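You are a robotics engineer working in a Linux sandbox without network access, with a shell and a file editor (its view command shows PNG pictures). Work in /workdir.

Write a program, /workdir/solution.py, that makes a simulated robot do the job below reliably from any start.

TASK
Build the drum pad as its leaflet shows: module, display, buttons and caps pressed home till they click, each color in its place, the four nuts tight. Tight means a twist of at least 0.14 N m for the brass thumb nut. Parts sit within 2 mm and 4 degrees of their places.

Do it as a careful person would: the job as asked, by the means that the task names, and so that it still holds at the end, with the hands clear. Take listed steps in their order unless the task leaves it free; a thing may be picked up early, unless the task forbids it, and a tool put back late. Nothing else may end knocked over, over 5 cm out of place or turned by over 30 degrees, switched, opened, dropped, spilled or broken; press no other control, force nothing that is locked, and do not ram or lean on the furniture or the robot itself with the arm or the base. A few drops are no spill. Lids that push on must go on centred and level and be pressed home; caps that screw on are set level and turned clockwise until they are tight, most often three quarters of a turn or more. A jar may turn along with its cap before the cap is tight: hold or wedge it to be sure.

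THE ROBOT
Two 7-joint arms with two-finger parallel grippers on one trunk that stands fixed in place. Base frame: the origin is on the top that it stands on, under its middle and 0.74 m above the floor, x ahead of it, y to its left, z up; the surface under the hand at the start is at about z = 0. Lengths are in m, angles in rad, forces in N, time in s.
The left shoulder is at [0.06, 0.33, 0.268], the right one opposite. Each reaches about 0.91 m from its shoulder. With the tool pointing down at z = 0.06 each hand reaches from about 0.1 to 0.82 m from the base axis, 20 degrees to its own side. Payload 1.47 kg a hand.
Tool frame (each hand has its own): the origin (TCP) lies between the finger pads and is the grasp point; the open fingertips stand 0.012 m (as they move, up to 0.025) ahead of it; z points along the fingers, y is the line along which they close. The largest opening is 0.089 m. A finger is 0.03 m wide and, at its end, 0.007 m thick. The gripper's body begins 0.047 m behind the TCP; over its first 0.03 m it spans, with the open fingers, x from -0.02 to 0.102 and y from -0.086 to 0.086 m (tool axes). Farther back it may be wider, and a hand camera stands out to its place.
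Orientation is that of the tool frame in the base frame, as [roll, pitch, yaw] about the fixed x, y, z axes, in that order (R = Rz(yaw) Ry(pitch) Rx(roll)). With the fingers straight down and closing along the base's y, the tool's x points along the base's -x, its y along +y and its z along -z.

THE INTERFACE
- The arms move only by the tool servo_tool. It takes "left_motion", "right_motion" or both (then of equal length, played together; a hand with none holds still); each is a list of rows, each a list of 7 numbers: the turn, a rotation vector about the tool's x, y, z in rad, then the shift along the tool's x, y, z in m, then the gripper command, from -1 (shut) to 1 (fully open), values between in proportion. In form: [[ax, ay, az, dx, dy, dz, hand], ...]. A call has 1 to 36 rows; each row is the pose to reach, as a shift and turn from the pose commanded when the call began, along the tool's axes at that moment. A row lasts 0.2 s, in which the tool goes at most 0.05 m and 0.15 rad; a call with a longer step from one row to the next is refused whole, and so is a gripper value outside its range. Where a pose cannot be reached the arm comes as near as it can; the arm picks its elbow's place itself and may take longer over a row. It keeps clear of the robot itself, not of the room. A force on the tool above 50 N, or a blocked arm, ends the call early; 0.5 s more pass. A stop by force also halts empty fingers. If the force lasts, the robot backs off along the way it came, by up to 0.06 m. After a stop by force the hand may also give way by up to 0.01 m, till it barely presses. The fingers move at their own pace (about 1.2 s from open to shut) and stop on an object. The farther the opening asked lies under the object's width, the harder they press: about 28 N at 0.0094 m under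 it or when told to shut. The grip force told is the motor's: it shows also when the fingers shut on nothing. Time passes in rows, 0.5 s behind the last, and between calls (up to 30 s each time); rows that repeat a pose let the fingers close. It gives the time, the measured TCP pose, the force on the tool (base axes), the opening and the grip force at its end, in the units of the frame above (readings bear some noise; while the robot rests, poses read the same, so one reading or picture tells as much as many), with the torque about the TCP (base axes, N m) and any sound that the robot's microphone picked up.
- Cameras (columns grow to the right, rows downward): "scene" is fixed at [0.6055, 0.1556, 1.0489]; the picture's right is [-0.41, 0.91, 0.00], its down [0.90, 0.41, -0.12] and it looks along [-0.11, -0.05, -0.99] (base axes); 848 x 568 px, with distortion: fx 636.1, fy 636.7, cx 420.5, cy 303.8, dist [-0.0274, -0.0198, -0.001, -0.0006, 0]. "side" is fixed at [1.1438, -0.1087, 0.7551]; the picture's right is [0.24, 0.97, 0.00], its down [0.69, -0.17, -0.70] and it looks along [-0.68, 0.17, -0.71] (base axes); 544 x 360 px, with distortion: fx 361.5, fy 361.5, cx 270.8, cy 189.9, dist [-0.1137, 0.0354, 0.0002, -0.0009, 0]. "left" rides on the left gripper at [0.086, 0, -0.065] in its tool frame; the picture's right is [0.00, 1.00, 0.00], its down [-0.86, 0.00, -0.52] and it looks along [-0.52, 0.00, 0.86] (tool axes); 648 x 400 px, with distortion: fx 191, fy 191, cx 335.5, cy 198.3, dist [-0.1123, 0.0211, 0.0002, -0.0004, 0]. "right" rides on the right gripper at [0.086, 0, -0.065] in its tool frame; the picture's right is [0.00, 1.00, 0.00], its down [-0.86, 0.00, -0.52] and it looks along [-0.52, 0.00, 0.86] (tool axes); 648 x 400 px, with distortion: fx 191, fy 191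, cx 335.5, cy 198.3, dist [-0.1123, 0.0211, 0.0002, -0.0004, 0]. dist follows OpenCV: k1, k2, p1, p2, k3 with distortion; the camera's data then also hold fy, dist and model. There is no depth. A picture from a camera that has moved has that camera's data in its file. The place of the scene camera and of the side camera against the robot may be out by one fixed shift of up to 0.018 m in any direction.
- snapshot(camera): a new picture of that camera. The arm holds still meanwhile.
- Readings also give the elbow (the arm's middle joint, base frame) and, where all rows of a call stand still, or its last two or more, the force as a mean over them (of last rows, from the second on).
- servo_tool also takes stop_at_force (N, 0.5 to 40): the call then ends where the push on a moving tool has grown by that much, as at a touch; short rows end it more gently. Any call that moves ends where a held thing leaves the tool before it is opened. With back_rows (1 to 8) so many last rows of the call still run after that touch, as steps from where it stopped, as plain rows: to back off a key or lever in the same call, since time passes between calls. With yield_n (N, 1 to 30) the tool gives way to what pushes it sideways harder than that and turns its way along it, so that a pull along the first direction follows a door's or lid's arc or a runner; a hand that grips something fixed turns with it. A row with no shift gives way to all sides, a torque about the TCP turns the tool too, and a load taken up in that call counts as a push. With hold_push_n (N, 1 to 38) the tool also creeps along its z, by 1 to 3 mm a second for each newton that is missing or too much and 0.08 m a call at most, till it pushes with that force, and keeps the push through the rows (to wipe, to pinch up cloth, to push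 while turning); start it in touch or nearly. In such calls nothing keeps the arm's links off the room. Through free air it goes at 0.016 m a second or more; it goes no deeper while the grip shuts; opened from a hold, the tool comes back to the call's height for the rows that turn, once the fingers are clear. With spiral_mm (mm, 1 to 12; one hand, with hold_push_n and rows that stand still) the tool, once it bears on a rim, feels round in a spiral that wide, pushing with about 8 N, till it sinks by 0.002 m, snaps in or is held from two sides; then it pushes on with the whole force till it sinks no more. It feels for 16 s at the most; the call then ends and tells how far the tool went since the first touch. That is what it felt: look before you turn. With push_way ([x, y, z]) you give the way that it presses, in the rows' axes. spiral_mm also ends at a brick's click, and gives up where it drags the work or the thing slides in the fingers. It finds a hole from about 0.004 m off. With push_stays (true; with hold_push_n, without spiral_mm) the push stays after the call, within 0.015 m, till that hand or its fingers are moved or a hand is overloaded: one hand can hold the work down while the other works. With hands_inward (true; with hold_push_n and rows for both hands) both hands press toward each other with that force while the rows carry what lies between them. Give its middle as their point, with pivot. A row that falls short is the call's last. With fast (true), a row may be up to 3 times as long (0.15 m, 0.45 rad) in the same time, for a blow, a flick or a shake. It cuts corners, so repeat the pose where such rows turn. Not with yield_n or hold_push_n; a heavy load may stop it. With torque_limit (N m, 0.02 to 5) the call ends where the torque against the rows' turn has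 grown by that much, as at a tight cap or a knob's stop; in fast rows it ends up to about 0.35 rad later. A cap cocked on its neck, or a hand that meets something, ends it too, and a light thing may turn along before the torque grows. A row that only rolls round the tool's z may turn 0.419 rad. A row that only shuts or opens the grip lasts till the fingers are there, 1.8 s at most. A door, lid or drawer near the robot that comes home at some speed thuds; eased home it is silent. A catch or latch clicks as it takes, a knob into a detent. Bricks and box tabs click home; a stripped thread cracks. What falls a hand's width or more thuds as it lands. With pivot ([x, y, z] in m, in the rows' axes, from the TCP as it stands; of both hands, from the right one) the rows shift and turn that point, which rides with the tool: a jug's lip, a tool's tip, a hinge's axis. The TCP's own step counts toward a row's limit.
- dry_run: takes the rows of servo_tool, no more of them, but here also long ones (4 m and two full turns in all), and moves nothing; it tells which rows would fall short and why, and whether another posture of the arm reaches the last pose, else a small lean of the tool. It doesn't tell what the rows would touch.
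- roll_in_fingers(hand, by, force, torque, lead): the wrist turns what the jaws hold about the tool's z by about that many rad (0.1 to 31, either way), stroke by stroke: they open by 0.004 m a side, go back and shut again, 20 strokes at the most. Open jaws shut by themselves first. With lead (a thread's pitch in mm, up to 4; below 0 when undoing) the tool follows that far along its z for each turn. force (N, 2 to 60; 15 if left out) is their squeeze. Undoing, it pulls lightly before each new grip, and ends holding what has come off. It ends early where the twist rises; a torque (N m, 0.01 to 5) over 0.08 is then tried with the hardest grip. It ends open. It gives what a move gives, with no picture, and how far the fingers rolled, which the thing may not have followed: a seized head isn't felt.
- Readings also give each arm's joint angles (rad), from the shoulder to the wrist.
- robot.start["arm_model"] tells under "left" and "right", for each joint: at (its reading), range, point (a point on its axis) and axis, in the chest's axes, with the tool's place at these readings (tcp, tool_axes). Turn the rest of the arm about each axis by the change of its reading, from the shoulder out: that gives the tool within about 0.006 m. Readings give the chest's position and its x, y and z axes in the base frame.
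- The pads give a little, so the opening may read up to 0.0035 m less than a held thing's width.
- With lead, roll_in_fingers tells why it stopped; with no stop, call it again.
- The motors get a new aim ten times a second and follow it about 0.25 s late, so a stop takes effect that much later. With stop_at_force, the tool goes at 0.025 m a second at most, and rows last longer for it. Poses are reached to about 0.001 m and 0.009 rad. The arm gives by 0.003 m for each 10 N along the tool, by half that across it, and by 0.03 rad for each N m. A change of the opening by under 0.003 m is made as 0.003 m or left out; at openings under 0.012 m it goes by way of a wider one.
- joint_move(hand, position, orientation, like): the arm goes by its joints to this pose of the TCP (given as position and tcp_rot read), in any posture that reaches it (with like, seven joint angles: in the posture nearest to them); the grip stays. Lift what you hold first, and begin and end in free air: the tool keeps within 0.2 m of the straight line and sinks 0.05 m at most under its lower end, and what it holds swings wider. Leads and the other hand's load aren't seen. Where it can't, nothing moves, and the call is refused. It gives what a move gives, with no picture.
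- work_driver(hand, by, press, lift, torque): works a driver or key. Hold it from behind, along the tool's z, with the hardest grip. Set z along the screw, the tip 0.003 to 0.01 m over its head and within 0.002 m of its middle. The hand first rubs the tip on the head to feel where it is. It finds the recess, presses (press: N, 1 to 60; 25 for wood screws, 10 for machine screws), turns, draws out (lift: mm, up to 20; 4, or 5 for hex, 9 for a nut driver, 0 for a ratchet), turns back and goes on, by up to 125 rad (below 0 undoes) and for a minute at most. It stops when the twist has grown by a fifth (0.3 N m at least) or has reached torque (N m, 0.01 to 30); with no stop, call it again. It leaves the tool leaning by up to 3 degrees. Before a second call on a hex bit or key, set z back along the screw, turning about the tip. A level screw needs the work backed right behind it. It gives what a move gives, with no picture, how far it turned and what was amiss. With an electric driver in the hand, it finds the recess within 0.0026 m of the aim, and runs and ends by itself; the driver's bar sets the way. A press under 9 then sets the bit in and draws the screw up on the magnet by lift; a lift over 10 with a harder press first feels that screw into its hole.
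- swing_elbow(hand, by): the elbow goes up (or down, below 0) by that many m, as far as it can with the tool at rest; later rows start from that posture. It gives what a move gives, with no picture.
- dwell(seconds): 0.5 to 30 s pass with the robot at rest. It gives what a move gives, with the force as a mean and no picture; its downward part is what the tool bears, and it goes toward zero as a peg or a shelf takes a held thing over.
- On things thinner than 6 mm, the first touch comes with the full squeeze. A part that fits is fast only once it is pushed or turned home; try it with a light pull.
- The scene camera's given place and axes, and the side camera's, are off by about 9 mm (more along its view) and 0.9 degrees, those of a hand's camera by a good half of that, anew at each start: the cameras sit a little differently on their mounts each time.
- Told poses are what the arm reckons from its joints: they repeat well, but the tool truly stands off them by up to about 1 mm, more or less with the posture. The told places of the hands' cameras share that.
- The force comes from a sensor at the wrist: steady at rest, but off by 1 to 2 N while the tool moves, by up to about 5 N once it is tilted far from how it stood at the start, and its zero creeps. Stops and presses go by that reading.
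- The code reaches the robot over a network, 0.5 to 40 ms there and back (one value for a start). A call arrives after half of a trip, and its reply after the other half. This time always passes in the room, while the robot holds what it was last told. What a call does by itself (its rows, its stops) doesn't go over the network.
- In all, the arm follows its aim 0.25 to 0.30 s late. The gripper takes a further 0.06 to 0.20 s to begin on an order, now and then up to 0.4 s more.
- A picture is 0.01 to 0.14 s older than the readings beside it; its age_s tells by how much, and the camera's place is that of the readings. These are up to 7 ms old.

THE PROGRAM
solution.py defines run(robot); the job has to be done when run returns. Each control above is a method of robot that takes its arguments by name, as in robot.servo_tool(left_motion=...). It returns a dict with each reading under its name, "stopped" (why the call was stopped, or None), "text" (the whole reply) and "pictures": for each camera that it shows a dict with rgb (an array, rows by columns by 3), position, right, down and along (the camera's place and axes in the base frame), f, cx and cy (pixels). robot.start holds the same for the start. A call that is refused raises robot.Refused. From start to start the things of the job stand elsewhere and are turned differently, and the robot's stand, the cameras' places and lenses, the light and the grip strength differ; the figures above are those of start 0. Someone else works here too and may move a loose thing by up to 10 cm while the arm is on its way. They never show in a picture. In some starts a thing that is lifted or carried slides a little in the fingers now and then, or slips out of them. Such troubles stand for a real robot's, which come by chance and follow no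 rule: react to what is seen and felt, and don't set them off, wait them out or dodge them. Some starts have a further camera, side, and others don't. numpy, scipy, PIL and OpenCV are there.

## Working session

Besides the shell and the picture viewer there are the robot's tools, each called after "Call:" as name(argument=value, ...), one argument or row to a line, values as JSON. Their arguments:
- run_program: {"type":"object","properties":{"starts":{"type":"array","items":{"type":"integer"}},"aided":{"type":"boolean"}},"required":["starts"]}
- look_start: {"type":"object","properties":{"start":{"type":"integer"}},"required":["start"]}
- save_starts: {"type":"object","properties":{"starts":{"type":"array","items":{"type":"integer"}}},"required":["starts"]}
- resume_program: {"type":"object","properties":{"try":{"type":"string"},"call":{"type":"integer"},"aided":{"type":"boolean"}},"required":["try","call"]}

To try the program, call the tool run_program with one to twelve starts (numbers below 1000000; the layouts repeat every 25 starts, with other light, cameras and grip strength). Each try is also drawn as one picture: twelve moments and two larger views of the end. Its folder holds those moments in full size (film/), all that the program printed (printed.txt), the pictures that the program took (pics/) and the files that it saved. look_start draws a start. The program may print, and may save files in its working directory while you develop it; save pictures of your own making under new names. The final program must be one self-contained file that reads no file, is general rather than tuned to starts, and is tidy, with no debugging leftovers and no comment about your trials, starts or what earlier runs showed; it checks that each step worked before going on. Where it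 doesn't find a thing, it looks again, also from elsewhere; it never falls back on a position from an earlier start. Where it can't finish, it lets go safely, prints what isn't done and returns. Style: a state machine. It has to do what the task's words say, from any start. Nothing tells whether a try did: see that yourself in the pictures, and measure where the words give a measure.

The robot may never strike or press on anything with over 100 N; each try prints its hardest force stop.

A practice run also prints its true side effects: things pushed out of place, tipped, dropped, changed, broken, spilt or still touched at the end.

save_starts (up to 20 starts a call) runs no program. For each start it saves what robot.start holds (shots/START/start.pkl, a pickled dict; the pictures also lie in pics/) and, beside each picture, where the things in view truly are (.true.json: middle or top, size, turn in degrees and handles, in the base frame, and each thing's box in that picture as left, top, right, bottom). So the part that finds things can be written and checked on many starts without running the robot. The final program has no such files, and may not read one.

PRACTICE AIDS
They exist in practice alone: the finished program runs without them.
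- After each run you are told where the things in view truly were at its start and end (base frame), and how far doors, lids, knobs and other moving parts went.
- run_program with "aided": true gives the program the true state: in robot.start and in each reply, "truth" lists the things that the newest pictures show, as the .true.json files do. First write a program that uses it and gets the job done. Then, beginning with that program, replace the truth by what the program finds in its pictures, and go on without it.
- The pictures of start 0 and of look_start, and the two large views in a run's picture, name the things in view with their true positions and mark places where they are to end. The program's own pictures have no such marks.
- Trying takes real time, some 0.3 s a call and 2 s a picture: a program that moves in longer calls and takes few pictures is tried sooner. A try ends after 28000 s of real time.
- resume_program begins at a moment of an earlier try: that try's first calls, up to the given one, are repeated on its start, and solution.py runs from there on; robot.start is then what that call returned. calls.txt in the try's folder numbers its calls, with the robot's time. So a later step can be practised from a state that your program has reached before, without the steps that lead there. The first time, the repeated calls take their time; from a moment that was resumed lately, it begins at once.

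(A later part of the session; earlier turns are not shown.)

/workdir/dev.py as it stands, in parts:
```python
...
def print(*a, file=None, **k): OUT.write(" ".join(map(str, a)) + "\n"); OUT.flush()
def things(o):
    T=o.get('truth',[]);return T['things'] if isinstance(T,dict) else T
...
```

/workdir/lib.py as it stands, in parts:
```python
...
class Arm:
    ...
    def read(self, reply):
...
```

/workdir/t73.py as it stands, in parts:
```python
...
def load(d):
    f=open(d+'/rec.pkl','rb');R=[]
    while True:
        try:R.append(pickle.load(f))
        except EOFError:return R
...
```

```bash
cd /workdir && cat src/f_bench.py; cat t90.py t91.py t92.py e4.py e1.py dev.py
```

```text
# ------------------------------------------------------------------------------------------------
# What stands on the table
# ------------------------------------------------------------------------------------------------

class Relief:
    """Heights above the table, in cells of 1 mm. Called with points, it gives those there."""

    CORNER = np.array([-0.7, -0.35])

    def __init__(self, mat, heights=None):
        self.mat, self.wider = mat, {}
        self.heights = np.zeros((900, 1400), np.uint16) if heights is None else heights

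    def cells(self, points):
        cells = (self.mat.local(points)[..., :2] - self.CORNER) / MM + 0.5
        return np.clip(cells, 0, np.array(self.heights.shape[::-1]) - 1).astype(np.int32)

    def __call__(self, points):
        cells = self.cells(points)
        return self.heights[cells[..., 1], cells[..., 0]] * (0.1 * MM)

    def with_blocks(self, blocks):
        """With these boxes on it, each given with the pose of its frame."""
        heights = self.heights.copy()
        corners = [pose(box_points(*box, 1)) for pose, box in blocks]
        for points in sorted(corners, key=lambda points: points[:, 2].max()):
            cv2.fillConvexPoly(heights, cv2.convexHull(self.cells(points)),
                               round(points[:, 2].max() / (0.1 * MM)))
        return Relief(self.mat, np.maximum(heights, self.heights))

    def with_parts(self, parts):
        heights = self.heights.copy()
        for part in parts:
            skin = part.skin
            np.maximum.at(heights, tuple(self.cells(skin).T[::-1]),
                          np.maximum(skin[:, 2] / (0.1 * MM), 0).astype(np.uint16))
        return Relief(self.mat, heights)

    def widened(self, by):
        """With everything wider on all sides by so many mm, or narrower."""
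        if by not in self.wider:
            disc = cv2.getStructuringElement(cv2.MORPH_ELLIPSE, (2 * abs(by) + 1,) * 2)
            change = cv2.dilate if by > 0 else cv2.erode
            self.wider[by] = Relief(self.mat, change(self.heights, disc))
        return self.wider[by]


def search_kit(scene):
    """Rough poses of the three panels from the scene camera."""
    def search(name, centre, radius, yaws, cell):
        centre = np.r_[centre[:2], PANELS[name].rest]
        return search_panel(PANELS[name], scene, centre, radius, yaws, cell)

    case = search("case", (0.45, 0), 0.35, np.arange(0, 180, 4) * DEG, 4 * MM)
    if case.R[:2, 1] @ case.p[:2] > 0:
        case = Pose.flat(case.p, case.yaw + np.pi)
    yaws = case.yaw + np.array([-4, 0, 4, 176, 180, 184]) * DEG
    return {"case": case, **{name: search(name, case.p, 0.42, yaws, 3 * MM)
                             for name in ("board", "plate")}}


def align_scene(scene, rough, panels):
    """Corrects the scene camera's place so that it shows the panels where they were measured."""
    case = panels["case"]
    edges = np.vstack([placed(PANELS[name].edges, case.inverse() * pose)
                       for name, pose in panels.items()])
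    true, seen = (np.array([poses[name].p @ [1, 1j, 0] for name in panels])
                  for poses in (panels, rough))
    twist = np.angle(np.vdot(true - true.mean(), seen - seen.mean()))
    shown, _ = fit_edges(edges, Pose.flat(rough["case"].p, case.yaw + twist), [scene],
                         np.array([0.03] * 5 + [0.1]), (8, 6, 4, 3, 2, 1.5, 1.5))
    scene.told = case * shown.inverse() * scene.told


def search_leaflet(scene, case):
    """The pose of the leaflet's foot. It stands behind the case, whiter than what's around it."""
    points = LEAFLET_EDGES[:, :3]
    inward = unit(points.mean(0) - points) * 9 * MM
    u, v = np.meshgrid(np.arange(-0.25, 0.25, 0.006), np.arange(0.12, 0.3, 0.004))
    feet = case.at_height(0)(np.c_[u.ravel(), v.ravel(), np.zeros(u.size)])
    white, best = scene.rgb.min(2), []
    for angle in np.arange(-30, 31, 1.5) * DEG:
        axes = turn(UP * (case.yaw + angle))
        inner, outer = (scene.project(feet[:, None] + (points + side * inward) @ axes.T)
                        for side in (1, -1))
        seen = scene.sample(inner, scene.clear) & scene.sample(outer, scene.clear)
        contrast = np.clip(scene.sample(inner, white) - scene.sample(outer, white), -40, 50)
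        scores = (contrast * seen).sum(1)
        best.append((scores.max(), Pose(feet[scores.argmax()], axes)))
    return fit_edges(LEAFLET_EDGES, max(best, key=lambda b: b[0])[1], [scene], LEVEL, (4, 3, 2))[0]


class Bench:
    """The mat, the leaflet, the panels, the loose parts and the parts that are fitted."""

    def __init__(self, panels, leaflet):
        self.panels, self.rests, self.leaflet = dict(panels), dict(panels), leaflet
        self.mat = panels["case"].at_height(0)
        self.stands = [(panels[name].at_height(0), box)
                       for name in panels for box in PANELS[name].stand]
        self.loose, self.fitted, self.mounted, self.fallen = [], [], {}, set()
        self.update()

    @property
    def case(self):
        return self.panels["case"]

    def update(self):
        """Brings the ground up to date with the panels."""
        for name, place in self.mounted.items():
            self.panels[name] = self.case * place
        blocks = [(pose, box) for name, pose in self.panels.items() for box in PANELS[name].blocks]
        blocks += [(self.leaflet, box) for box in LEAFLET_BLOCKS]
        self.ground = Relief(self.mat).with_blocks([(self.mat, MAT_BLOCK)] + self.stands + blocks)

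    def obstacles(self, but=None):
        fitted = [part.at(self.case * part.pose) for part in self.fitted]
        return self.ground.with_parts([part for part in self.loose if part is not but] + fitted)

    def outline(self, name, view):
        """The edges that a view should show of a panel; of the case, with what is mounted in it."""
        places = {name: Pose(), **(self.mounted if name == "case" else {})}
        top = "plate" if "plate" in places else name
        edges = np.vstack([placed(PANELS[key].edges, places[key])
                           for key in places if top != "plate" or key == top])
        for part in self.fitted:
            if part.kind in ("button", "cap"):
                edges = edges[apart(edges[:, :3], part.pose.p) > 0.014]
        points = self.panels[name](edges[:, :3])
        rays = points + np.arange(0.007, 0.08, 0.002)[:, None, None] * unit(view.camera.p - points)
        in_sight = (self.obstacles().widened(2)(rays) < rays[..., 2] + MM).all(0)
        return edges[in_sight | (name in self.fallen)], top, places[top]

    def locate(self, view, name="case", freedom=LIFTED, spot=(0, 0, 0)):
        """Finds a panel again, most exactly at a spot of its frame. Gives its pose as seen."""
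        (edges, top, place), old = self.outline(name, view), self.panels[name]
        fallen = name in self.fallen
        freedom = ADRIFT if fallen else freedom
        pose, share = fit_edges(edges, old, [view], freedom, (8, 5) * fallen + (4, 2.5, 1.5, 1.2))
        if share < 0.65:
            yaws = self.panels[top].yaw + np.arange(-40, 41, 2) * DEG
            rough = search_panel(PANELS[top], view, self.panels[top].p, 0.11, yaws, 2 * MM)
            again = fit_edges(edges, rough * place.inverse(), [view], freedom)
            pose, share = max((pose, share), again, key=lambda fit: fit[1])
        if share < 0.45:
            raise Setback(f"the {name} doesn't show where it was")
        ray = pose(spot) - view.camera.p
        point = view.camera.p + ray * (old(spot)[2] - view.camera.p[2]) / ray[2]
        self.panels[name] = pose if fallen else Pose.flat(point, pose.yaw) * Pose(np.negative(spot))
        self.update()
        return pose

    def find_again(self, name, scene):
        """Finds roughly where a panel has fallen, in the scene camera's picture."""
        self.panels[name] = search_panel(PANELS[name], scene, np.r_[self.case.p[:2], 0.04], 0.42,
                                         np.arange(0, 360, 4) * DEG, 3 * MM)
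        self.fallen.add(name)
        self.update()

    def measure_fallen(self, name, views):
        pose, share = find_fallen_panel(name, views, self.panels[name]) if views else (None, 0)
        if share < 0.45:
            raise Setback("it is nowhere to be seen")
        self.panels[name] = pose
        self.update()

    def in_the_way(self, name):
        """Whether a loose panel lies on the case or against it."""
        points = self.panels[name](PANELS[name].edges[:, :3])
        return name in self.fallen and PANELS["case"].covers(self.case, points, 0.01).any()

    def renew(self, found, views, centre, radius, wanted):
        """Replaces the loose parts that the views show by those found, up to the numbers wanted."""
        def stays(point):
            unseen = apart(point, centre) > radius or len(self.showing(views, point)) < 2
            return unseen and all(apart(point, new.pose.p) > 0.014 for new in found)

        kept = [part for part in self.loose if stays(part.pose.p)]
        self.loose, wanted = [], list(wanted)
        for part in sorted(found + kept, key=lambda part: -part.score - 0.1 * (part in found)):
            if (part.kind, part.colour) in wanted:
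                wanted.remove((part.kind, part.colour))
                self.loose.append(part)

    def paint(self, view):
        (u0, v0, _), (u1, v1, z) = MAT_BLOCK + np.array([[4, 4, 0], [-4, -4, 0]]) * MM
        if not view.tints:
            paint(view, self.mat(np.mgrid[u0:u1:3 * MM, v0:v1:3 * MM, z:z:1j].reshape(3, -1).T))
        return view

    def showing(self, views, point):
        """Those of the views that show point and what is around it, the sharpest first."""
        nearby = point + box_points((-0.012, -0.012, 0), (0.012, 0.012, 0.012), 0.012)
        shown = []
        for view in views:
            ray = point + np.arange(0.012, 0.3, 0.002)[:, None] * unit(view.camera.p - point)
            if view.sees(nearby).mean() > 0.85 and (self.ground(ray) < ray[:, 2] + 3 * MM).all():
                shown.append(view)
        return sorted(shown, key=lambda view: -sharpness(view, point))[:5]

    def find_parts(self, views, centre, radius, lost=None, steps=(), laid=None):
        """The loose parts within radius of centre.

        One of the colour lost may also lie on a panel, or stand in the seat of one of the steps.
        laid is a part as the hand has laid it down there.
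        """
        seats = [(step.kind, self.case * step.place) for step in steps]
        grid = ground_grid(centre, radius + 0.05, 3 * MM, 0)
        grid[..., 2] = self.ground.widened(-4)(grid) + 9 * MM
        found = [part.at(self.case * part.pose) for part in self.fitted]
        for _, colour, point in blobs(views, grid, 3 * MM):
            u, v, _ = self.mat.local(point)
            taken = any(np.linalg.norm(part.skin - point, axis=1).min() < 0.009
                        for part in found if part.colour == colour)
            built_on = self.ground(point) > MAT + MM or any(
                PANELS[name].covers(pose, point, 4 * MM) for name, pose in self.panels.items())
            on_table = abs(u) <= 0.58 and -0.26 < v < 0.24 and point[2] <= 0.075
            if (taken or not on_table or apart(point, centre) > radius + 0.02
                    or (built_on and colour != lost)):
                continue
            shown = self.showing(views, point)
            part = len(shown) > 1 and identify(colour, point, self.ground, shown, seats, laid)
            if part and part.score > 0.27:
                found.append(part)
        kept = found[:len(self.fitted)]
        for part in sorted(found[len(kept):], key=lambda part: -part.score):
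            if all(np.linalg.norm(part.pose.p - other.pose.p) > 0.016 for other in kept):
                kept.append(part)
        return [part for part in kept[len(self.fitted):] if apart(part.pose.p, centre) < radius]


exec(open('t76.py').read().split("\nif __name__")[0])
import os,re,glob
def inspections(d,kinds):
    r=None
    for blk in open(d+'/out.txt').read().split('STATE ')[1:]:
        w=blk.split('\n')[0].split()
        kind=next((k for k in kinds if k in w),None)
        if w[2]!='inspect' or not kind:continue
        calls=[int(x) for x in re.findall(r'#(\d+) look',blk)]
        if len(calls)<2:continue
        r=r or rec.load(d);n=int(w[0][1:])
        pics=[(k,r[k][1]['camera'],r[k][2],next(r[j][2] for j in range(k,0,-1) if not isinstance(r[j][2],tuple) and 'left_position' in r[j][2])) for k in calls]
        yield dict(d=d,n=n,kind=kind,pics=pics,start={k:v for k,v in r[0][2].items() if k!='pictures'})
def case(o,upto=9):
    class Rb: start=o['start']
    job,_=load_job(o['d']+'/st/%d_inspect.pkl'%o['n'],Rb);arms={a.side:a for a in job.arms};V=[]
    for k,c,rep,rd in o['pics'][:upto]:
        for a in job.arms:a.read(rd)
        v=View(rec.pic(rep['pictures'][c]),arms[c]);v.truth=things(rep);V.append(job.bench.paint(v))
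    T=[t for v in V for t in v.truth if o['kind'] in t['name']]
    return job,V,(T[0] if T else None)
if __name__=='__main__':
    out=[o for d in sorted(glob.glob('runs/0*_start*')) if d[5:8] in sys.argv[2:] for o in inspections(d,('display','module'))]
    pickle.dump(out,open(sys.argv[1],'wb'));print(len(out))
exec(open('t90.py').read().split("\nif __name__")[0])
D=pickle.load(open(sys.argv[1],'rb'));bad=0;M={'display':[],'module':[]}
for o in D[int(sys.argv[2])::2]:
    job,V,t=case(o,int(sys.argv[3]) if len(sys.argv)>3 else 2)
    if not t:continue
    p=np.array(t['centre']);k=o['kind'];fits=match(k,'slate' if k=='display' else 'blue',p+[.002,-.001,0],job.bench.ground,job.bench.showing(V,p))
    fits.sort(key=lambda f:-f.score)
    if not fits:print('none',o['d'],o['n']);continue
    good=[f.score for f in fits if abs(f.pose.tilt/DEG-t['tilt'])<30];wrong=[f.score for f in fits if abs(f.pose.tilt/DEG-t['tilt'])>=30]
    m=max(good,default=0)-max(wrong,default=0);M[k].append(round(m,2))
    if m<0.1 or t['tilt']>40:print(o['d'][5:],o['n'],k,'true',t['tilt'],[(round(f.score,2),int(f.pose.tilt/DEG)) for f in fits[:4]],'off %.1f'%(np.linalg.norm(fits[0].pose.p-p)/MM))
for k in M:print(k,sorted(M[k]))
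exec(open('t90.py').read().split("\nif __name__")[0])
D=pickle.load(open('box2.pkl','rb'));T=[];seen={}
for o in D:
    tr=[t for p in o['pics'] for t in things(p[2]) if o['kind'] in t['name']]
    if not tr or tr[0]['tilt']<20:continue
    key=(o['d'],o['kind'],tr[0]['tilt']//10);seen[key]=seen.get(key,0)+1
    if seen[key]>1 or o['kind']=='display' and tr[0]['tilt']>170:continue
    job,V,t=case(o,4)
    for v in V:
        if not v.sees(np.array([t['centre']]))[0]:continue
        c=crop(v,np.array(t['centre']),36,3).copy();cv2.putText(c,'%s %d t%d'%(o['d'][-2:],o['n'],t['tilt']),(3,14),0,.5,(0,0,255));T.append(c)
T=T[:35];T+=[0*T[0]]*(-len(T)%7)
cv2.imwrite('v/a.png',np.vstack([np.hstack(T[i:i+7]) for i in range(0,len(T),7)]))
def PREP(job):
    rng=np.random.default_rng(int(abs(job.robot.start['left_position'][0]*1e4+job.robot.start['pictures']['scene']['f']*100)))
    job.todo=[job.todo[0],job.todo[2],job.todo[1]];left={'display':DROPS,'module':DROPS};f=Job.fit_part
    def fit_part(job):
        k=job.step.kind;arm=job.arm
        if not left[k]:return f(job)
        left[k]-=1;job.setbacks=job.states=job.moves=0
        held=job.part.at(job.held);plan=job.planner.set_aside(arm,held,job.width+2*GAP);p=(plan.put*job.held).p;rel=job.bench.obstacles()
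        for _ in range(200):
            R=pointing(rng.uniform(-3,3),rng.uniform(20,70)*DEG,rng.uniform(-60,60)*DEG)
            goal=Pose(p-R@job.held.p,R).raised(rng.uniform(.03,.06));T=Poses.of(goal)
            if hand_room(rel,T.raised(-.01),.05)[0]>=8 and job.planner.strain(arm,T,rel)[0]<3:break
        else:goal=plan.put.raised(.05)
        job.travel(goal);job.held=None;arm.open_to(0.06);arm.lift(.05)
        job.part=job.part.at(Pose.flat(p,0).at_height(MAT+.01));job.bench.loose.append(job.part)
        o=job.robot.snapshot(camera=arm.side)
        log('DROP',k,[(t['centre'],t['tilt'],t['yaw']) for t in things(o) if k in t['name']]);return job.choose
    Job.fit_part=fit_part
    g=Job.finish
    def finish(job):
        g(job)
        if len(job.todo)>1:
            log('SKIPPED',job.todo.pop(0));job.setbacks=job.states=job.moves=0;job.part=None;return job.choose
    Job.finish=finish
DROPS=2
STOP=lambda job,name: job.robot.clock>900 
STOP=lambda job,name: job.robot.clock>2600


# ---- development only: recorder ----
import pickle, time, traceback, os
OUT = open('out.txt', 'w')
np.set_printoptions(suppress=True, linewidth=200)
def log(*a):
    print(*[np.round(x, 4) if isinstance(x, (np.ndarray, float)) else x for x in a], file=OUT, flush=True)
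def print(*a, file=None, **k): OUT.write(" ".join(map(str, a)) + "\n"); OUT.flush()
def things(o):
    T=o.get('truth',[]);return T['things'] if isinstance(T,dict) else T
class Recorder:
    def __init__(s, robot):
        s._r = robot; s.start = robot.start; s.Refused = robot.Refused; s.f = open('rec.pkl', 'wb'); s.last = robot.start; s.n = 0; s.clock = 0; s.truth=[]
        pickle.dump(('start', {}, s.slim(robot.start)), s.f); s.t0 = time.time()
    def slim(s, o):
        o = dict(o)
        if o.get('pictures'): o['pictures'] = {c: {k: (cv2.imencode('.png', np.asarray(v,np.uint8))[1] if k == 'rgb' else v) for k, v in p.items()} for c, p in o['pictures'].items()}
        return o
    def __getattr__(s, name):
        def call(**kw):
            s.n += 1
            try:
                o = getattr(s._r, name)(**kw)
            except s._r.Refused as e:
                pickle.dump((name, kw, ('refused', str(e))), s.f); s.f.flush(); log('  REFUSED', name, str(e)); raise
            pickle.dump((name, kw, s.slim(o)), s.f); s.f.flush(); s.last = o; s.clock = o.get('clock', s.clock)
            if name == 'snapshot': s.truth = things(o)
            ex = {k[:22]+(k[-9:] if 'leant' in k else ''): str(v)[:100].replace('the force on the tool changed by as much as','F').replace(' (right hand)','').replace(' (left hand)','') for k, v in o.items() if v is not None and not k.startswith('stopped in') and not (name=='swing_elbow' and 'out of reach' in k) and k not in ('text', 'taken', 'pictures', 'truth', 'clock', 'chest position', 'chest axes') and not k.startswith(('left_', 'right_', 'left joints', 'right joints', 'hardest', 'stops so'))}
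            side = kw.get('hand') or ('left' if 'left_motion' in kw else 'right')
            opts = {k: v for k, v in kw.items() if not k.endswith('motion') and k not in ('fast','position','orientation','like','hand')}
            if name != 'snapshot': log('     #%d %.1f %s %s n%d' % (s.n, s.clock, side[0], name[:5], len(kw.get(side + '_motion', []))), (np.array(o[side + '_position']) * 1000).round(1), 'w%.1f' % (o[side + '_gripper_width'] * 1000), 'F', o[side + '_ft_force'], 'Tz', o[side + '_ft_torque'][2], 'q3', o[side + '_joint angles'][2], opts or '', ex or '')
            else: log('     #%d look' % s.n, kw['camera'])
            return o
        return call
def desc(p):
    if not p:return 'NONE'
    a=pointing_angles(p.pick.R);b=pointing_angles(p.put.R)
    return '%s %s c%.1f pick(l%d r%d) put(l%d R%.2f)'%(p.arm.side[0],'FIT' if p.final else 'stage',p.cost,a[1]/DEG,a[2]/DEG,b[1]/DEG,apart(p.put.p,p.arm.shoulder))
def versus(robot, pose, word):
    T=[t for t in robot.truth if word in t['name']]
    if not T: return ''
    t=min(T,key=lambda t:np.linalg.norm(pose.p-t['centre']));e=(pose.p-t['centre'])/MM
    return '' if np.linalg.norm(e)>25 else 'ERR %s tilt %.1f/%s yaw %.2f'%(e.round(2),pose.tilt/DEG,t['tilt'],wrap(pose.yaw-t['yaw']*DEG)/DEG)
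class Saver(pickle.Pickler):
    def persistent_id(s, o):
        if isinstance(o, Recorder): return 'robot'
        if isinstance(o, Relief): return 'relief'
class Loader(pickle.Unpickler):
    def persistent_load(s, k): return s.robot if k == 'robot' else None
    def find_class(s, m, n): return globals()[n] if n in globals() and not m.startswith(('numpy','builtins','copy')) else super().find_class(m, n)
def load_job(path, robot):
    L = Loader(open(path, 'rb')); L.robot = robot; job, name = L.load()
    if job.bench:
        job.bench.update()
        for p in job.bench.loose+job.bench.fitted+[job.part]:
            if p:p.shape=SHAPES[p.kind]
    return job, name
STATES = [n for n in ('survey choose search inspect take_panel put_back fit_panel check_panel take_part set_down fit_part fasten press screw check_nut recover finish').split() if hasattr(Job, n)]
def instrument():
    import sys, types
    if __name__ not in sys.modules or getattr(sys.modules[__name__], 'Job', None) is not Job:
        m = types.ModuleType(__name__); m.__dict__.update(globals()); sys.modules[__name__] = m
    os.makedirs('st', exist_ok=True)
    def wrapped(name, f):
        def state(job):
            r = job.robot
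            if name not in ('choose','fasten'):
                log('STATE #%d %.1f %s %s wall %d' % (r.n, r.clock, name, job.step, time.time() - r.t0))
                with open('st/%d_%s.pkl' % (r.n, name), 'wb') as o: Saver(o).dump((job, name))
            if globals().get('STOP') and STOP(job, name): return None
            try: nxt = f(job)
            except Setback as e: log('SETBACK', job.step, e); raise
            if name == 'survey': log('  parts', len(job.bench.loose), 'bias', [(a.bias/MM).round(1) for a in job.arms])
            if name == 'inspect' and job.part: log('  part sc %.2f lead %.2f tilt %d' % (job.part.score, job.part.lead, job.part.pose.tilt / DEG), desc(job.plan), versus(r, job.part.pose, job.part.kind))
            return nxt
        return state
    for n in STATES: setattr(Job, n, wrapped(n, getattr(Job, n)))
    f0 = Job.lower_in
    def lower_in(job, *a):
        k = job.step.kind
        log('  held', (job.held.p / MM).round(2), (turn_vector((job.seat*job.held.inverse()).R@job.plan.put.R.T) / DEG).round(2), versus(job.robot, job.arm.pose * job.held, k))
        for n in job.bench.mounted: log('  ', n, versus(job.robot, job.bench.panels[n], n))
        try: return f0(job, *a)
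        finally: log('  height %.1f' % (job.height() / MM), 'clicked', job.arm.clicked, 'xy', (job.arm.pose.R.T@((job.arm.pose * job.held).p - job.seat.p) / MM).round(2)[:2])
    Job.lower_in = lower_in
    f2 = globals()['in_fingers']
    def in_fingers(part, view):
        o = f2(part, view); log('  in_fingers', (part.pose.step_to(o) * [1000,1000,1000,57.3,57.3,57.3]).round(1)[[0,5]]); return o
    globals()['in_fingers'] = in_fingers
    f3 = Arm.press
    def press(arm, forces, floor):
        n = arm.robot.n; f3(arm, forces, floor); log('  pressed calls', arm.robot.n - n, 'over floor %.1f' % ((arm.pose.p[2] - floor) / MM), arm.clicked)
    Arm.press = press
    f1 = globals()['fit_edges']
    def fit_edges(*a, **k):
        o = f1(*a, **k); log('  fit_edges n%d share %.2f' % (len(a[0]), o[1]), (a[1].step_to(o[0]) * [1000,1000,1000,57.3,57.3,57.3]).round(2)); return o
    globals()['fit_edges'] = fit_edges
def run(robot):
    robot = Recorder(robot); instrument()
    try:
        if globals().get('RESUME'):
            job, name = load_job(RESUME, robot); robot.n = int(os.path.basename(RESUME).split('_')[0])
            job.survey = getattr(job, name); job.run()
        else:
            job = Job(robot)
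            if globals().get('PREP'): PREP(job)
            job.run()
    except Exception: log(traceback.format_exc()); raise
    log('END', robot.clock, 'real', int(time.time() - robot.t0), 'rss', __import__('resource').getrusage(0).ru_maxrss // 1024, len(job.todo))
```

```bash
cd /workdir
cat t76.py | head -40; cat > t93.py <<'E'
exec(open('t90.py').read().split("\nif __name__")[0])
D=pickle.load(open('box2.pkl','rb'));seen=set()
for o in D:
    tr=[t for p in o['pics'] for t in things(p[2]) if o['kind'] in t['name']]
    if not tr or tr[0]['tilt']<5:continue
    t=tr[0];key=(o['d'],tuple(t['centre']))
    if key in seen:continue
    seen.add(key);print(o['d'][-3:],o['n'],len(o['pics']),{k:v for k,v in t.items() if k not in('box','name')},t['name'])
E
OMP_NUM_THREADS=1 python3 t93.py
```

```text
import sys,pickle,numpy as np,cv2
exec(open('lib.py').read());exec(open('dev.py').read().split("def versus")[0].replace("OUT = open('out.txt', 'w')","OUT=sys.stdout")); exec("class Saver"+open('dev.py').read().split("class Saver")[1].split("STATES =")[0])
import rec
def state_views(d,st,calls):
    r=rec.load(d)
    class Rb: start=r[0][2]
    job,name=load_job(d+'/st/'+st,Rb);arms={a.side:a for a in job.arms};V=[]
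    for k,(n,kw,o) in enumerate(r):
        if isinstance(o,tuple) or k>max(calls):continue
        if 'left_position' in o:
            for a in job.arms:a.read(o)
        if n=='snapshot' and k in calls:
            c=kw['camera'];v=View(rec.pic(o['pictures'][c]),arms.get(c));v.call=k;v.truth=things(o);V.append(v)
    return job,V
def crop(v,p,half=28,scale=5):
    x,y=v.project(p);return cv2.resize(cv2.getRectSubPix(v.rgb.astype(np.uint8),(2*half,2*half),(float(x),float(y))),None,fx=scale,fy=scale,interpolation=cv2.INTER_CUBIC)[...,::-1]
if __name__=='__main__':
    rows=[]
    for st,a,b in(('405_inspect.pkl',405,413),('792_inspect.pkl',792,804),('781_set_down.pkl',0,0)):
        if not a:continue
        import os
        st=min((f for f in os.listdir('runs/028_start127/st') if 'inspect' in f),key=lambda f:abs(int(f.split('_')[0])-a))
        a=int(st.split('_')[0])
        job,V=state_views('runs/028_start127',st,range(a,a+13));p=job.part.pose.p
        print(st,[v.call for v in V],job.part.pose.axis.round(2),[(v.camera.p-p).round(3) for v in V])
        row=[crop(v,p) for v in V][:4];rows.append(np.hstack(row+[0*row[0]]*(4-len(row))))
    cv2.imwrite('v/a.png',np.vstack(rows))
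t50 102 5 {'centre': [0.327, 0.124, 0.024], 'size': [0.03, 0.03, 0.02], 'yaw': 180.0, 'tilt': 90, 'foot_top_z': [0.008, 0.04]} round display
t50 153 5 {'centre': [0.326, 0.124, 0.024], 'size': [0.03, 0.03, 0.02], 'yaw': 180.0, 'tilt': 90, 'foot_top_z': [0.009, 0.039]} round display
t50 173 5 {'centre': [0.325, 0.124, 0.024], 'size': [0.03, 0.03, 0.02], 'yaw': -179.0, 'tilt': 90, 'foot_top_z': [0.006, 0.041]} round display
t51 74 2 {'centre': [0.538, 0.206, 0.021], 'size': [0.03, 0.03, 0.02], 'yaw': 153.0, 'tilt': 46, 'foot_top_z': [0.003, 0.038]} round display
t51 128 5 {'centre': [0.584, 0.155, 0.024], 'size': [0.03, 0.03, 0.02], 'yaw': 7.0, 'tilt': 90, 'foot_top_z': [0.004, 0.045]} round display
t51 149 2 {'centre': [0.536, 0.167, 0.024], 'size': [0.03, 0.03, 0.02], 'yaw': 11.0, 'tilt': 90, 'foot_top_z': [0.003, 0.045]} round display
t51 208 2 {'centre': [0.538, 0.168, 0.024], 'size': [0.03, 0.03, 0.02], 'yaw': 11.0, 'tilt': 90, 'foot_top_z': [0.003, 0.045]} round display
t54 74 5 {'centre': [0.515, 0.066, 0.021], 'size': [0.03, 0.03, 0.02], 'yaw': -161.0, 'tilt': 46, 'foot_top_z': [0.003, 0.038]} round display
t54 125 5 {'centre': [0.512, 0.065, 0.021], 'size': [0.03, 0.03, 0.02], 'yaw': -162.0, 'tilt': 47, 'foot_top_z': [0.003, 0.038]} round display
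t54 148 2 {'centre': [0.511, 0.065, 0.021], 'size': [0.03, 0.03, 0.02], 'yaw': -162.0, 'tilt': 47, 'foot_top_z': [0.003, 0.038]} round display
t54 165 5 {'centre': [0.51, 0.065, 0.021], 'size': [0.03, 0.03, 0.02], 'yaw': -164.0, 'tilt': 47, 'foot_top_z': [0.003, 0.038]} round display
t54 206 5 {'centre': [0.515, 0.081, 0.019], 'size': [0.03, 0.03, 0.02], 'yaw': -26.0, 'tilt': 180, 'foot_top_z': [0.009, 0.029]} round display
t54 385 4 {'centre': [0.555, 0.022, 0.015], 'size': [0.046, 0.02, 0.014], 'yaw': 178.0, 'tilt': 175, 'foot_top_z': [0.006, 0.024]} controller module
t56 84 4 {'centre': [0.66, -0.265, 0.019], 'size': [0.03, 0.03, 0.02], 'yaw': -165.0, 'tilt': 180, 'foot_top_z': [0.009, 0.029]} round display
t56 314 4 {'centre': [0.552, 0.069, 0.019], 'size': [0.046, 0.02, 0.014], 'yaw': 39.0, 'tilt': 90, 'foot_top_z': [0.009, 0.029]} controller module
t59 78 5 {'centre': [0.336, 0.145, 0.024], 'size': [0.03, 0.03, 0.02], 'yaw': -116.0, 'tilt': 90, 'foot_top_z': [0.004, 0.044]} round display
t59 386 4 {'centre': [0.517, 0.078, 0.015], 'size': [0.046, 0.02, 0.014], 'yaw': -115.0, 'tilt': 175, 'foot_top_z': [0.006, 0.024]} controller module
t63 73 5 {'centre': [0.484, -0.032, 0.019], 'size': [0.03, 0.03, 0.02], 'yaw': -160.0, 'tilt': 180, 'foot_top_z': [0.009, 0.029]} round display
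t63 119 5 {'centre': [0.572, -0.062, 0.019], 'size': [0.03, 0.03, 0.02], 'yaw': -150.0, 'tilt': 180, 'foot_top_z': [0.009, 0.029]} round display
t67 180 4 {'centre': [0.45, 0.093, 0.019], 'size': [0.03, 0.03, 0.02], 'yaw': -93.0, 'tilt': 180, 'foot_top_z': [0.009, 0.029]} round display
t67 358 2 {'centre': [0.615, -0.245, 0.019], 'size': [0.046, 0.02, 0.014], 'yaw': 112.0, 'tilt': 90, 'foot_top_z': [0.009, 0.029]} controller module
t67 375 2 {'centre': [0.587, 0.07, 0.021], 'size': [0.046, 0.02, 0.014], 'yaw': 67.0, 'tilt': 42, 'foot_top_z': [0.009, 0.033]} controller module
```

```bash
cd /workdir && OMP_NUM_THREADS=1 python3 t92.py
```

```text
(no output)
```

View /workdir/v/a.png

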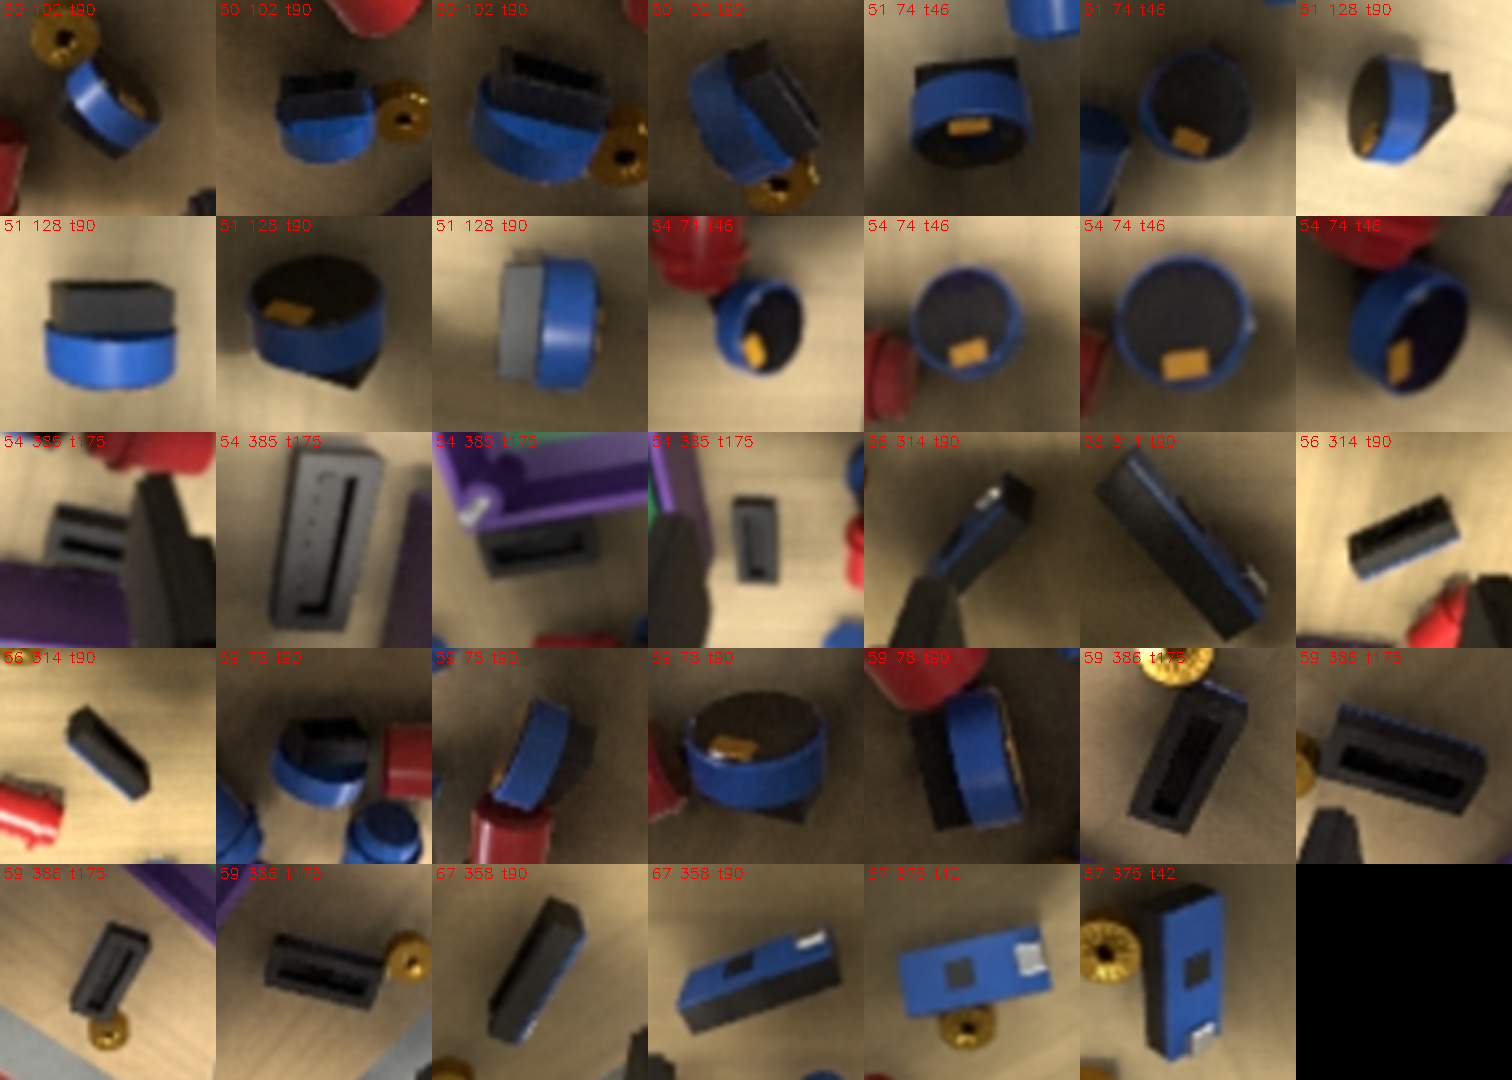

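```bash
cd /workdir && grep -E "^STATE|part sc|SETBACK|DROP|in_fingers" runs/031_start54/out.txt | cut -c1-170 | sed -n 4,60p; echo; grep -E "^STATE|part sc|SETBACK|DROP|in_fingers" runs/031_start51/out.txt | cut -c1-170 | sed -n 4,50p
```

```text
STATE #57 97.1 inspect the slate display at (0, 52) wall 285
  part sc 0.53 lead 0.04 tilt 0 r FIT c1.0 pick(l0 r0) put(l0 R0.43) ERR [-0.15  0.99 -0.01] tilt 0.0/0 yaw -1.45
STATE #67 111.7 take_part the slate display at (0, 52) wall 301
DROP display [([0.515, 0.066, 0.021], 46, -161.0)]
STATE #74 125.4 inspect the slate display at (0, 52) wall 320
  part sc 0.38 lead 0.05 tilt 48 r stage c6.2 pick(l0 r0) put(l48 R0.64) ERR [-0.2   1.41 -0.16] tilt 49.0/46 yaw 1.25
STATE #85 143.7 inspect the slate display at (0, 52) wall 345
  part sc 0.36 lead 0.09 tilt 48 l stage c5.7 pick(l-7 r0) put(l40 R0.54) ERR [-0.92  1.31 -0.16] tilt 49.0/46 yaw 1.47
STATE #99 169.8 inspect the slate display at (0, 52) wall 381
  part sc 0.37 lead 0.05 tilt 48 r stage c6.2 pick(l0 r0) put(l48 R0.64) ERR [-0.67  1.19 -0.16] tilt 49.0/46 yaw 0.83
STATE #110 192.6 inspect the slate display at (0, 52) wall 422
  part sc 0.34 lead 0.00 tilt 0 r FIT c0.6 pick(l0 r0) put(l0 R0.43) ERR [ 0.96 -2.06 -2.01] tilt 0.0/46 yaw 179.02
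STATE #117 207.6 take_part the slate display at (0, 52) wall 442
SETBACK the slate display at (0, 52) the fingers met something on their way down
STATE #120 215.2 recover the slate display at (0, 52) wall 453
STATE #125 221.8 inspect the slate display at (0, 52) wall 463
  part sc 0.32 lead 0.04 tilt 48 r stage c6.2 pick(l0 r0) put(l48 R0.64) ERR [ 0.32  1.67 -0.15] tilt 49.0/47 yaw 1.41
STATE #135 238.1 inspect the slate display at (0, 52) wall 498
  part sc 0.32 lead 0.10 tilt 48 r stage c6.1 pick(l0 r0) put(l48 R0.64) ERR [-0.55  1.81 -0.16] tilt 49.0/47 yaw 2.53
STATE #140 251.6 take_part the slate display at (0, 52) wall 527
SETBACK the slate display at (0, 52) the fingers met something on their way down
STATE #143 260.4 recover the slate display at (0, 52) wall 539
STATE #148 267.0 inspect the slate display at (0, 52) wall 549
  part sc 0.37 lead 0.01 tilt 0 l FIT c0.6 pick(l0 r0) put(l0 R0.58) ERR [ 3.31 -2.44 -1.99] tilt 0.0/47 yaw 170.36
STATE #158 279.7 take_part the slate display at (0, 52) wall 572
SETBACK the slate display at (0, 52) the fingers met something on their way down
STATE #161 287.9 recover the slate display at (0, 52) wall 584
SETBACK the slate display at (0, 52) it left the fingers
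STATE #162 288.5 recover the slate display at (0, 52) wall 587
STATE #165 293.5 inspect the slate display at (0, 52) wall 597
  part sc 0.37 lead 0.05 tilt 49 r stage c6.2 pick(l0 r0) put(l49 R0.64) ERR [-0.13  1.26 -0.16] tilt 49.0/47 yaw 0.72
STATE #177 310.9 inspect the slate display at (0, 52) wall 642
  part sc 0.39 lead 0.06 tilt 48 l stage c5.7 pick(l-7 r0) put(l40 R0.54) ERR [-1.28  1.22 -0.16] tilt 49.0/47 yaw 1.33
STATE #192 341.2 inspect the slate display at (0, 52) wall 695
  part sc 0.38 lead 0.02 tilt 0 l FIT c0.8 pick(l0 r0) put(l0 R0.58) ERR [ 0.91 -2.79 -1.99] tilt 0.0/47 yaw 120.78
STATE #197 355.4 take_part the slate display at (0, 52) wall 716
DROP display [([0.515, 0.081, 0.019], 180, -26.0)]
STATE #206 373.1 inspect the slate display at (0, 52) wall 742
SETBACK the slate display at (0, 52) there is no way to take it
STATE #217 391.3 recover the slate display at (0, 52) wall 775
STATE #222 401.7 inspect the slate display at (0, 52) wall 783
SETBACK the slate display at (0, 52) there is no way to take it
STATE #236 423.5 recover the slate display at (0, 52) wall 812
STATE #239 432.0 inspect the slate display at (0, 52) wall 819
SETBACK the slate display at (0, 52) there is no way to take it
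STATE #254 453.6 recover the slate display at (0, 52) wall 858
STATE #257 461.7 inspect the slate display at (0, 52) wall 864
SETBACK the slate display at (0, 52) there is no way to take it
STATE #267 480.3 recover the slate display at (0, 52) wall 906
STATE #270 488.3 inspect the slate display at (0, 52) wall 912
SETBACK the slate display at (0, 52) there is no way to take it
STATE #280 502.9 recover the slate display at (0, 52) wall 938
STATE #285 511.9 inspect the slate display at (0, 52) wall 946
SETBACK the slate display at (0, 52) there is no way to take it
STATE #298 533.1 recover the slate display at (0, 52) wall 979
STATE #301 541.3 inspect the slate display at (0, 52) wall 985
SETBACK the slate display at (0, 52) there is no way to take it

STATE #56 95.6 inspect the slate display at (0, 52) wall 298
  part sc 0.48 lead 0.03 tilt 0 l FIT c0.4 pick(l0 r0) put(l0 R0.50) ERR [-1.98  0.85  0.01] tilt 0.0/0 yaw -0.71
STATE #61 101.1 take_part the slate display at (0, 52) wall 309
DROP display [([0.538, 0.206, 0.021], 46, 153.0)]
STATE #74 124.7 inspect the slate display at (0, 52) wall 339
  part sc 0.42 lead 0.05 tilt 0 l FIT c0.9 pick(l0 r0) put(l0 R0.50) ERR [-1.85 -2.29 -2.01] tilt 0.0/46 yaw -147.85
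STATE #83 136.9 inspect the slate display at (0, 52) wall 361
  part sc 0.34 lead 0.03 tilt 48 l stage c6.1 pick(l0 r0) put(l48 R0.50) ERR [-1.45  1.19 -0.16] tilt 49.0/46 yaw 0.14
STATE #95 162.6 take_part the slate display at (0, 52) wall 406
STATE #98 176.9 set_down the slate display at (0, 52) wall 419
STATE #105 189.6 inspect the slate display at (0, 52) wall 442
  part sc 0.56 lead 0.08 tilt 0 l FIT c0.8 pick(l0 r0) put(l0 R0.50) ERR [-0.26  0.63 -0.  ] tilt 0.0/0 yaw -0.99
STATE #115 204.8 inspect the slate display at (0, 52) wall 472
  part sc 0.51 lead 0.05 tilt 0 l FIT c0.7 pick(l0 r0) put(l0 R0.50) ERR [-1.01  1.48 -0.01] tilt 0.0/0 yaw -4.06
STATE #120 218.4 take_part the slate display at (0, 52) wall 498
SETBACK the slate display at (0, 52) the fingers met something on their way down
STATE #123 227.0 recover the slate display at (0, 52) wall 509
STATE #128 233.7 inspect the slate display at (0, 52) wall 518
  part sc 0.35 lead 0.01 tilt 90 l stage c24.6 pick(l0 r0) put(l0 R0.50) ERR [-1.03  1.1  -0.21] tilt 90.0/90 yaw -179.21
STATE #142 257.6 take_part the slate display at (0, 52) wall 561
STATE #145 267.1 set_down the slate display at (0, 52) wall 571
STATE #149 273.6 inspect the slate display at (0, 52) wall 583
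  part sc 0.54 lead 0.10 tilt 89 r stage c24.5 pick(l0 r0) put(l0 R0.69) ERR [-2.01  1.91 -0.22] tilt 90.0/90 yaw -177.48
STATE #153 279.8 inspect the slate display at (0, 52) wall 619
SETBACK the slate display at (0, 52) there is no way to take it
STATE #166 313.4 recover the slate display at (0, 52) wall 683
STATE #170 323.4 search the slate display at (0, 52) wall 691
STATE #197 348.0 inspect the slate display at (0, 52) wall 870
  part sc 0.38 lead 0.11 tilt 90 r stage c24.3 pick(l0 r0) put(l0 R0.69) ERR [-1.18  0.58 -0.21] tilt 90.0/90 yaw 2.85
STATE #202 385.4 take_part the slate display at (0, 52) wall 912
SETBACK the slate display at (0, 52) the fingers met something on their way down
STATE #205 396.5 recover the slate display at (0, 52) wall 927
STATE #208 401.7 inspect the slate display at (0, 52) wall 935
  part sc 0.38 lead 0.10 tilt 89 r stage c24.3 pick(l0 r0) put(l0 R0.69) ERR [-1.12  0.07 -0.21] tilt 90.0/90 yaw 1.81
STATE #215 411.6 take_part the slate display at (0, 52) wall 955
SETBACK the slate display at (0, 52) the fingers met something on their way down
STATE #218 421.9 recover the slate display at (0, 52) wall 967
STATE #223 428.5 inspect the slate display at (0, 52) wall 976
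  part sc 0.41 lead 0.12 tilt 90 r stage c24.4 pick(l0 r0) put(l0 R0.69) ERR [-0.99  0.21 -0.21] tilt 90.0/90 yaw 2.42
STATE #229 437.3 take_part the slate display at (0, 52) wall 999
SETBACK the slate display at (0, 52) the fingers met something on their way down
STATE #233 448.9 recover the slate display at (0, 52) wall 1013
STATE #236 454.6 inspect the slate display at (0, 52) wall 1021
  part sc 0.43 lead 0.00 tilt 90 r stage c24.4 pick(l0 r0) put(l0 R0.69) ERR [-0.7  -0.04 -0.24] tilt 90.0/90 yaw 2.04
STATE #247 476.2 inspect the slate display at (0, 52) wall 1067
  part sc 0.50 lead 0.10 tilt 89 r stage c24.4 pick(l0 r0) put(l0 R0.69) ERR [-0.89 -0.51 -0.22] tilt 90.0/90 yaw 2.49
STATE #251 491.2 take_part the slate display at (0, 52) wall 1091
```

```bash
cd /workdir && sed -n 1,110p src/c_view.py
```

```text
# ------------------------------------------------------------------------------------------------
# Pictures
# ------------------------------------------------------------------------------------------------

class View:
    """A picture with its camera. A hand camera's place follows from the tool's and its mount."""

    def __init__(self, picture, arm=None):
        self.rgb = np.asarray(picture["rgb"], np.float32)
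        self.focus = np.array([picture["f"], picture.get("fy", picture["f"])])
        self.middle = np.array([picture["cx"], picture["cy"]])
        self.lens = np.array(picture.get("dist", np.zeros(5)), float)
        self.told = Pose(picture["position"],
                         np.stack([picture[k] for k in ("right", "down", "along")], 1))
        self.arm, self.reading = arm, arm.reading if arm else None
        self.boxes = hand_boxes(arm.opening)[:7] if arm else []
        self.tints = self.shade = self.fields = None
        self.mask_hand()

    def mask_hand(self):
        clear = np.ones(self.rgb.shape[:2], np.uint8)
        for low, high in self.boxes:
            corners = self.project(self.tool(box_points(low, high, 0.02)))
            cv2.fillConvexPoly(clear, cv2.convexHull(corners.astype(np.int32)), 0)
        self.clear = cv2.erode(clear, np.ones((5, 5)), borderValue=0)

    @property
    def tool(self):
        return self.reading.shifted(self.arm.bias)

    def in_tool_frame(self):
        view = copy.copy(self)
        view.reading = Pose(-self.arm.bias)
        return view

    def hide(self, points):
        """Leaves out what these points cover."""
        pixels = self.project(points).astype(np.int32)
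        cv2.fillConvexPoly(self.clear, cv2.convexHull(pixels), 0)
        self.clear = cv2.erode(self.clear, np.ones((3, 3)))

    @property
    def camera(self):
        return self.tool * self.arm.mount if self.arm else self.told

    def project(self, points, camera=None):
        local = (camera or self.camera).local(points)
        flat = local[..., :2] / np.maximum(local[..., 2:], 1e-3)
        flat = flat / np.maximum(np.linalg.norm(flat, axis=-1, keepdims=True) / 3, 1)
        return self._distort(flat) * self.focus + self.middle

    def _distort(self, flat):
        k1, k2, p1, p2, k3 = self.lens
        x, y = flat[..., 0], flat[..., 1]
        r2 = x * x + y * y
        gain = 1 + r2 * (k1 + r2 * (k2 + r2 * k3))
        return np.stack([x * gain + 2 * p1 * x * y + p2 * (r2 + 2 * x * x),
                         y * gain + 2 * p2 * x * y + p1 * (r2 + 2 * y * y)], -1)

    def sample(self, pixels, layer=None):
        """Values of the picture, or of a layer of its size, at pixels of any shape."""
        layer = self.rgb if layer is None else layer
        flat = np.asarray(pixels, np.float32).reshape(-1, 2)
        padded = np.resize(flat, (len(flat) // 512 + 1, 512, 2))
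        values = cv2.remap(layer, padded, None, cv2.INTER_LINEAR)
        values = values.reshape(-1, *layer.shape[2:])[:len(flat)]
        return values.reshape(np.shape(pixels)[:-1] + layer.shape[2:])

    def tint(self, pixels, colour):
        """How much these pixels have that colour, from 0 to 1."""
        return self.sample(pixels, self.tints[colour]) / np.float32(255)

    def sees(self, points):
        """Whether points lie in the useful part of the picture and not behind the hand."""
        ahead = unit(self.camera.local(points))[..., 2] > 0.52
        return ahead & (self.sample(self.project(points), self.clear) > 0)

    def trace(self, edges, reach, masked=True):
        """For edge samples, the nearby picture edge: its pixel, the normal, whether it's found."""
        points = edges[:, :3]
        pixels = self.project(points)
        along = unit(self.project(points + edges[:, 3:] * 1e-4) - pixels)
        normal = along[:, ::-1] * [1, -1]
        steps = np.arange(-reach - 1, reach + 1.01, 0.5)
        comb = pixels[:, None] + steps[:, None] * normal[:, None]
        profile = sum(self.sample(comb + k * along[:, None]) for k in (-1, 0, 1)) / 3
        slope = np.linalg.norm(profile[:, 2:] - profile[:, :-2], axis=2)
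        steps = steps[2:-2]
        before, here, after = slope[:, :-2], slope[:, 1:-1], slope[:, 2:]
        merit = here * (here >= before) * (here >= after) * np.exp(-0.5 * (steps / reach) ** 2)
        best = (np.arange(len(points)), merit.argmax(1))
        bend = np.minimum(before[best] - 2 * here[best] + after[best], -1e-3)
        offset = steps[best[1]] + np.clip(0.25 * (before[best] - after[best]) / bend, -0.5, 0.5)
        found = (merit[best] > 3.5) & (self.sees(points) | (not masked))
        return pixels + offset[:, None] * normal, normal, found


def ground_grid(centre, half, cell, z):
    """Points of a level square grid; x grows with the columns and y with the rows."""
    ticks = np.arange(-int(half / cell), int(half / cell) + 1) * cell
    x, y = np.meshgrid(centre[0] + ticks, centre[1] + ticks)
    return np.stack([x, y, np.full_like(x, z)], -1)


def edge_field(view, grid):
    """Edges of the picture laid onto a grid, as cosine and sine of twice their direction."""
    top = view.sample(view.project(grid))
    top = np.log(cv2.GaussianBlur(top, (0, 0), 0.7) + 25)
    dx, dy = (cv2.Sobel(top, -1, *order, scale=1 / 8) for order in ((1, 0), (0, 1)))
    field = np.stack([(dy * dy - dx * dx).sum(2), -2 * (dx * dy).sum(2)], -1)
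```

```bash
cd /workdir && cat ed.py; cat t5.py | head -40; for d in runs/028_start* runs/030_start*; do grep -E "^STATE" $d/out.txt | awk -v d=$d '{ if ($4=="inspect") n++; else { if (n>=3) print d, $2, n; n=0 } }'; done; for d in runs/028_start* runs/030_start*; do grep -E "^STATE" $d/out.txt | awk -v d=$d '{ if ($4=="inspect") n++; else { if (n>0) print n; n=0 } }'; done | sort | uniq -c
```

```text
def sub(f,a,b,n=1):
    f=f if '/' in f or f.endswith('.py') else __import__('glob').glob('src/'+f+'_*')[0]
    s=open(f).read();assert s.count(a)>=1,(f,a);open(f,'w').write(s.replace(a,b) if n==0 else s.replace(a,b,n))
def between(f,a,b,new):
    f=f if '/' in f or f.endswith('.py') else __import__('glob').glob('src/'+f+'_*')[0]
    s=open(f).read();i=s.index(a);j=s.index(b,i+1);open(f,'w').write(s[:i]+new+s[j:])
from ds import *
import time
def prep(d):
    arms,V,W,T=load(d);c='v/leaf_'+d[-2:]+'.pkl'
    if not os.path.exists(c):L=search_leaflet(V[0],W['case']);pickle.dump((L.p,L.R),open(c,'wb'))
    B=Bench(W,Pose(*pickle.load(open(c,'rb'))))
    for v in V:B.paint(v)
    return arms,V,B,T
def report(p,T,B):
    t=min(T,key=lambda t:apart(t['centre'],p.pose.p));e=(p.pose.p-t['centre'])/MM
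    print('  %-6s %-7s ask %d sc %.2f rival %.2f tilt %3d'%(p.colour,p.kind,p.freedom is ASKEW,p.score,p.score-p.lead,p.pose.tilt/DEG),(t['name'].split()[-1],t['tilt'],e.round(1).tolist(),round(wrap(p.pose.yaw-t['yaw']*DEG)/DEG) if p.shape.box else '') if np.linalg.norm(e)<15 else (B.mat.local(p.pose.p)/MM).round())
def pic(p,v):
    im,pr=crop(v,p.pose.p,0.03);im=im.copy()
    for q in pr(p.edges(v)[0][:,:3]):cv2.circle(im,tuple(q.round().astype(int)),1,(255,0,255),-1)
    cv2.putText(im,'%s %.2f %.2f %d'%(p.kind[:3],p.score,p.lead,p.pose.tilt/DEG),(2,12),0,.45,(255,0,255));return im
if __name__=='__main__':
  for d in RUNS[int(sys.argv[1]):int(sys.argv[2])]:
    arms,V,B,T=prep(d);t0=time.time();vs=[V[0]]+[v for v in V[3:] if v.w>0.085]
    K=B.find_parts(vs,B.case.p,0.55)
    print(d,len(K),'%.1fs'%(time.time()-t0))
    for p in K:report(p,T,B)
    pickle.dump([(p.kind,p.colour,p.pose.p,p.pose.R,p.score) for p in K],open('v/parts_'+d[-2:]+'.pkl','wb'))
runs/028_start114 #297 5
    486 1
     30 2
      1 5
```

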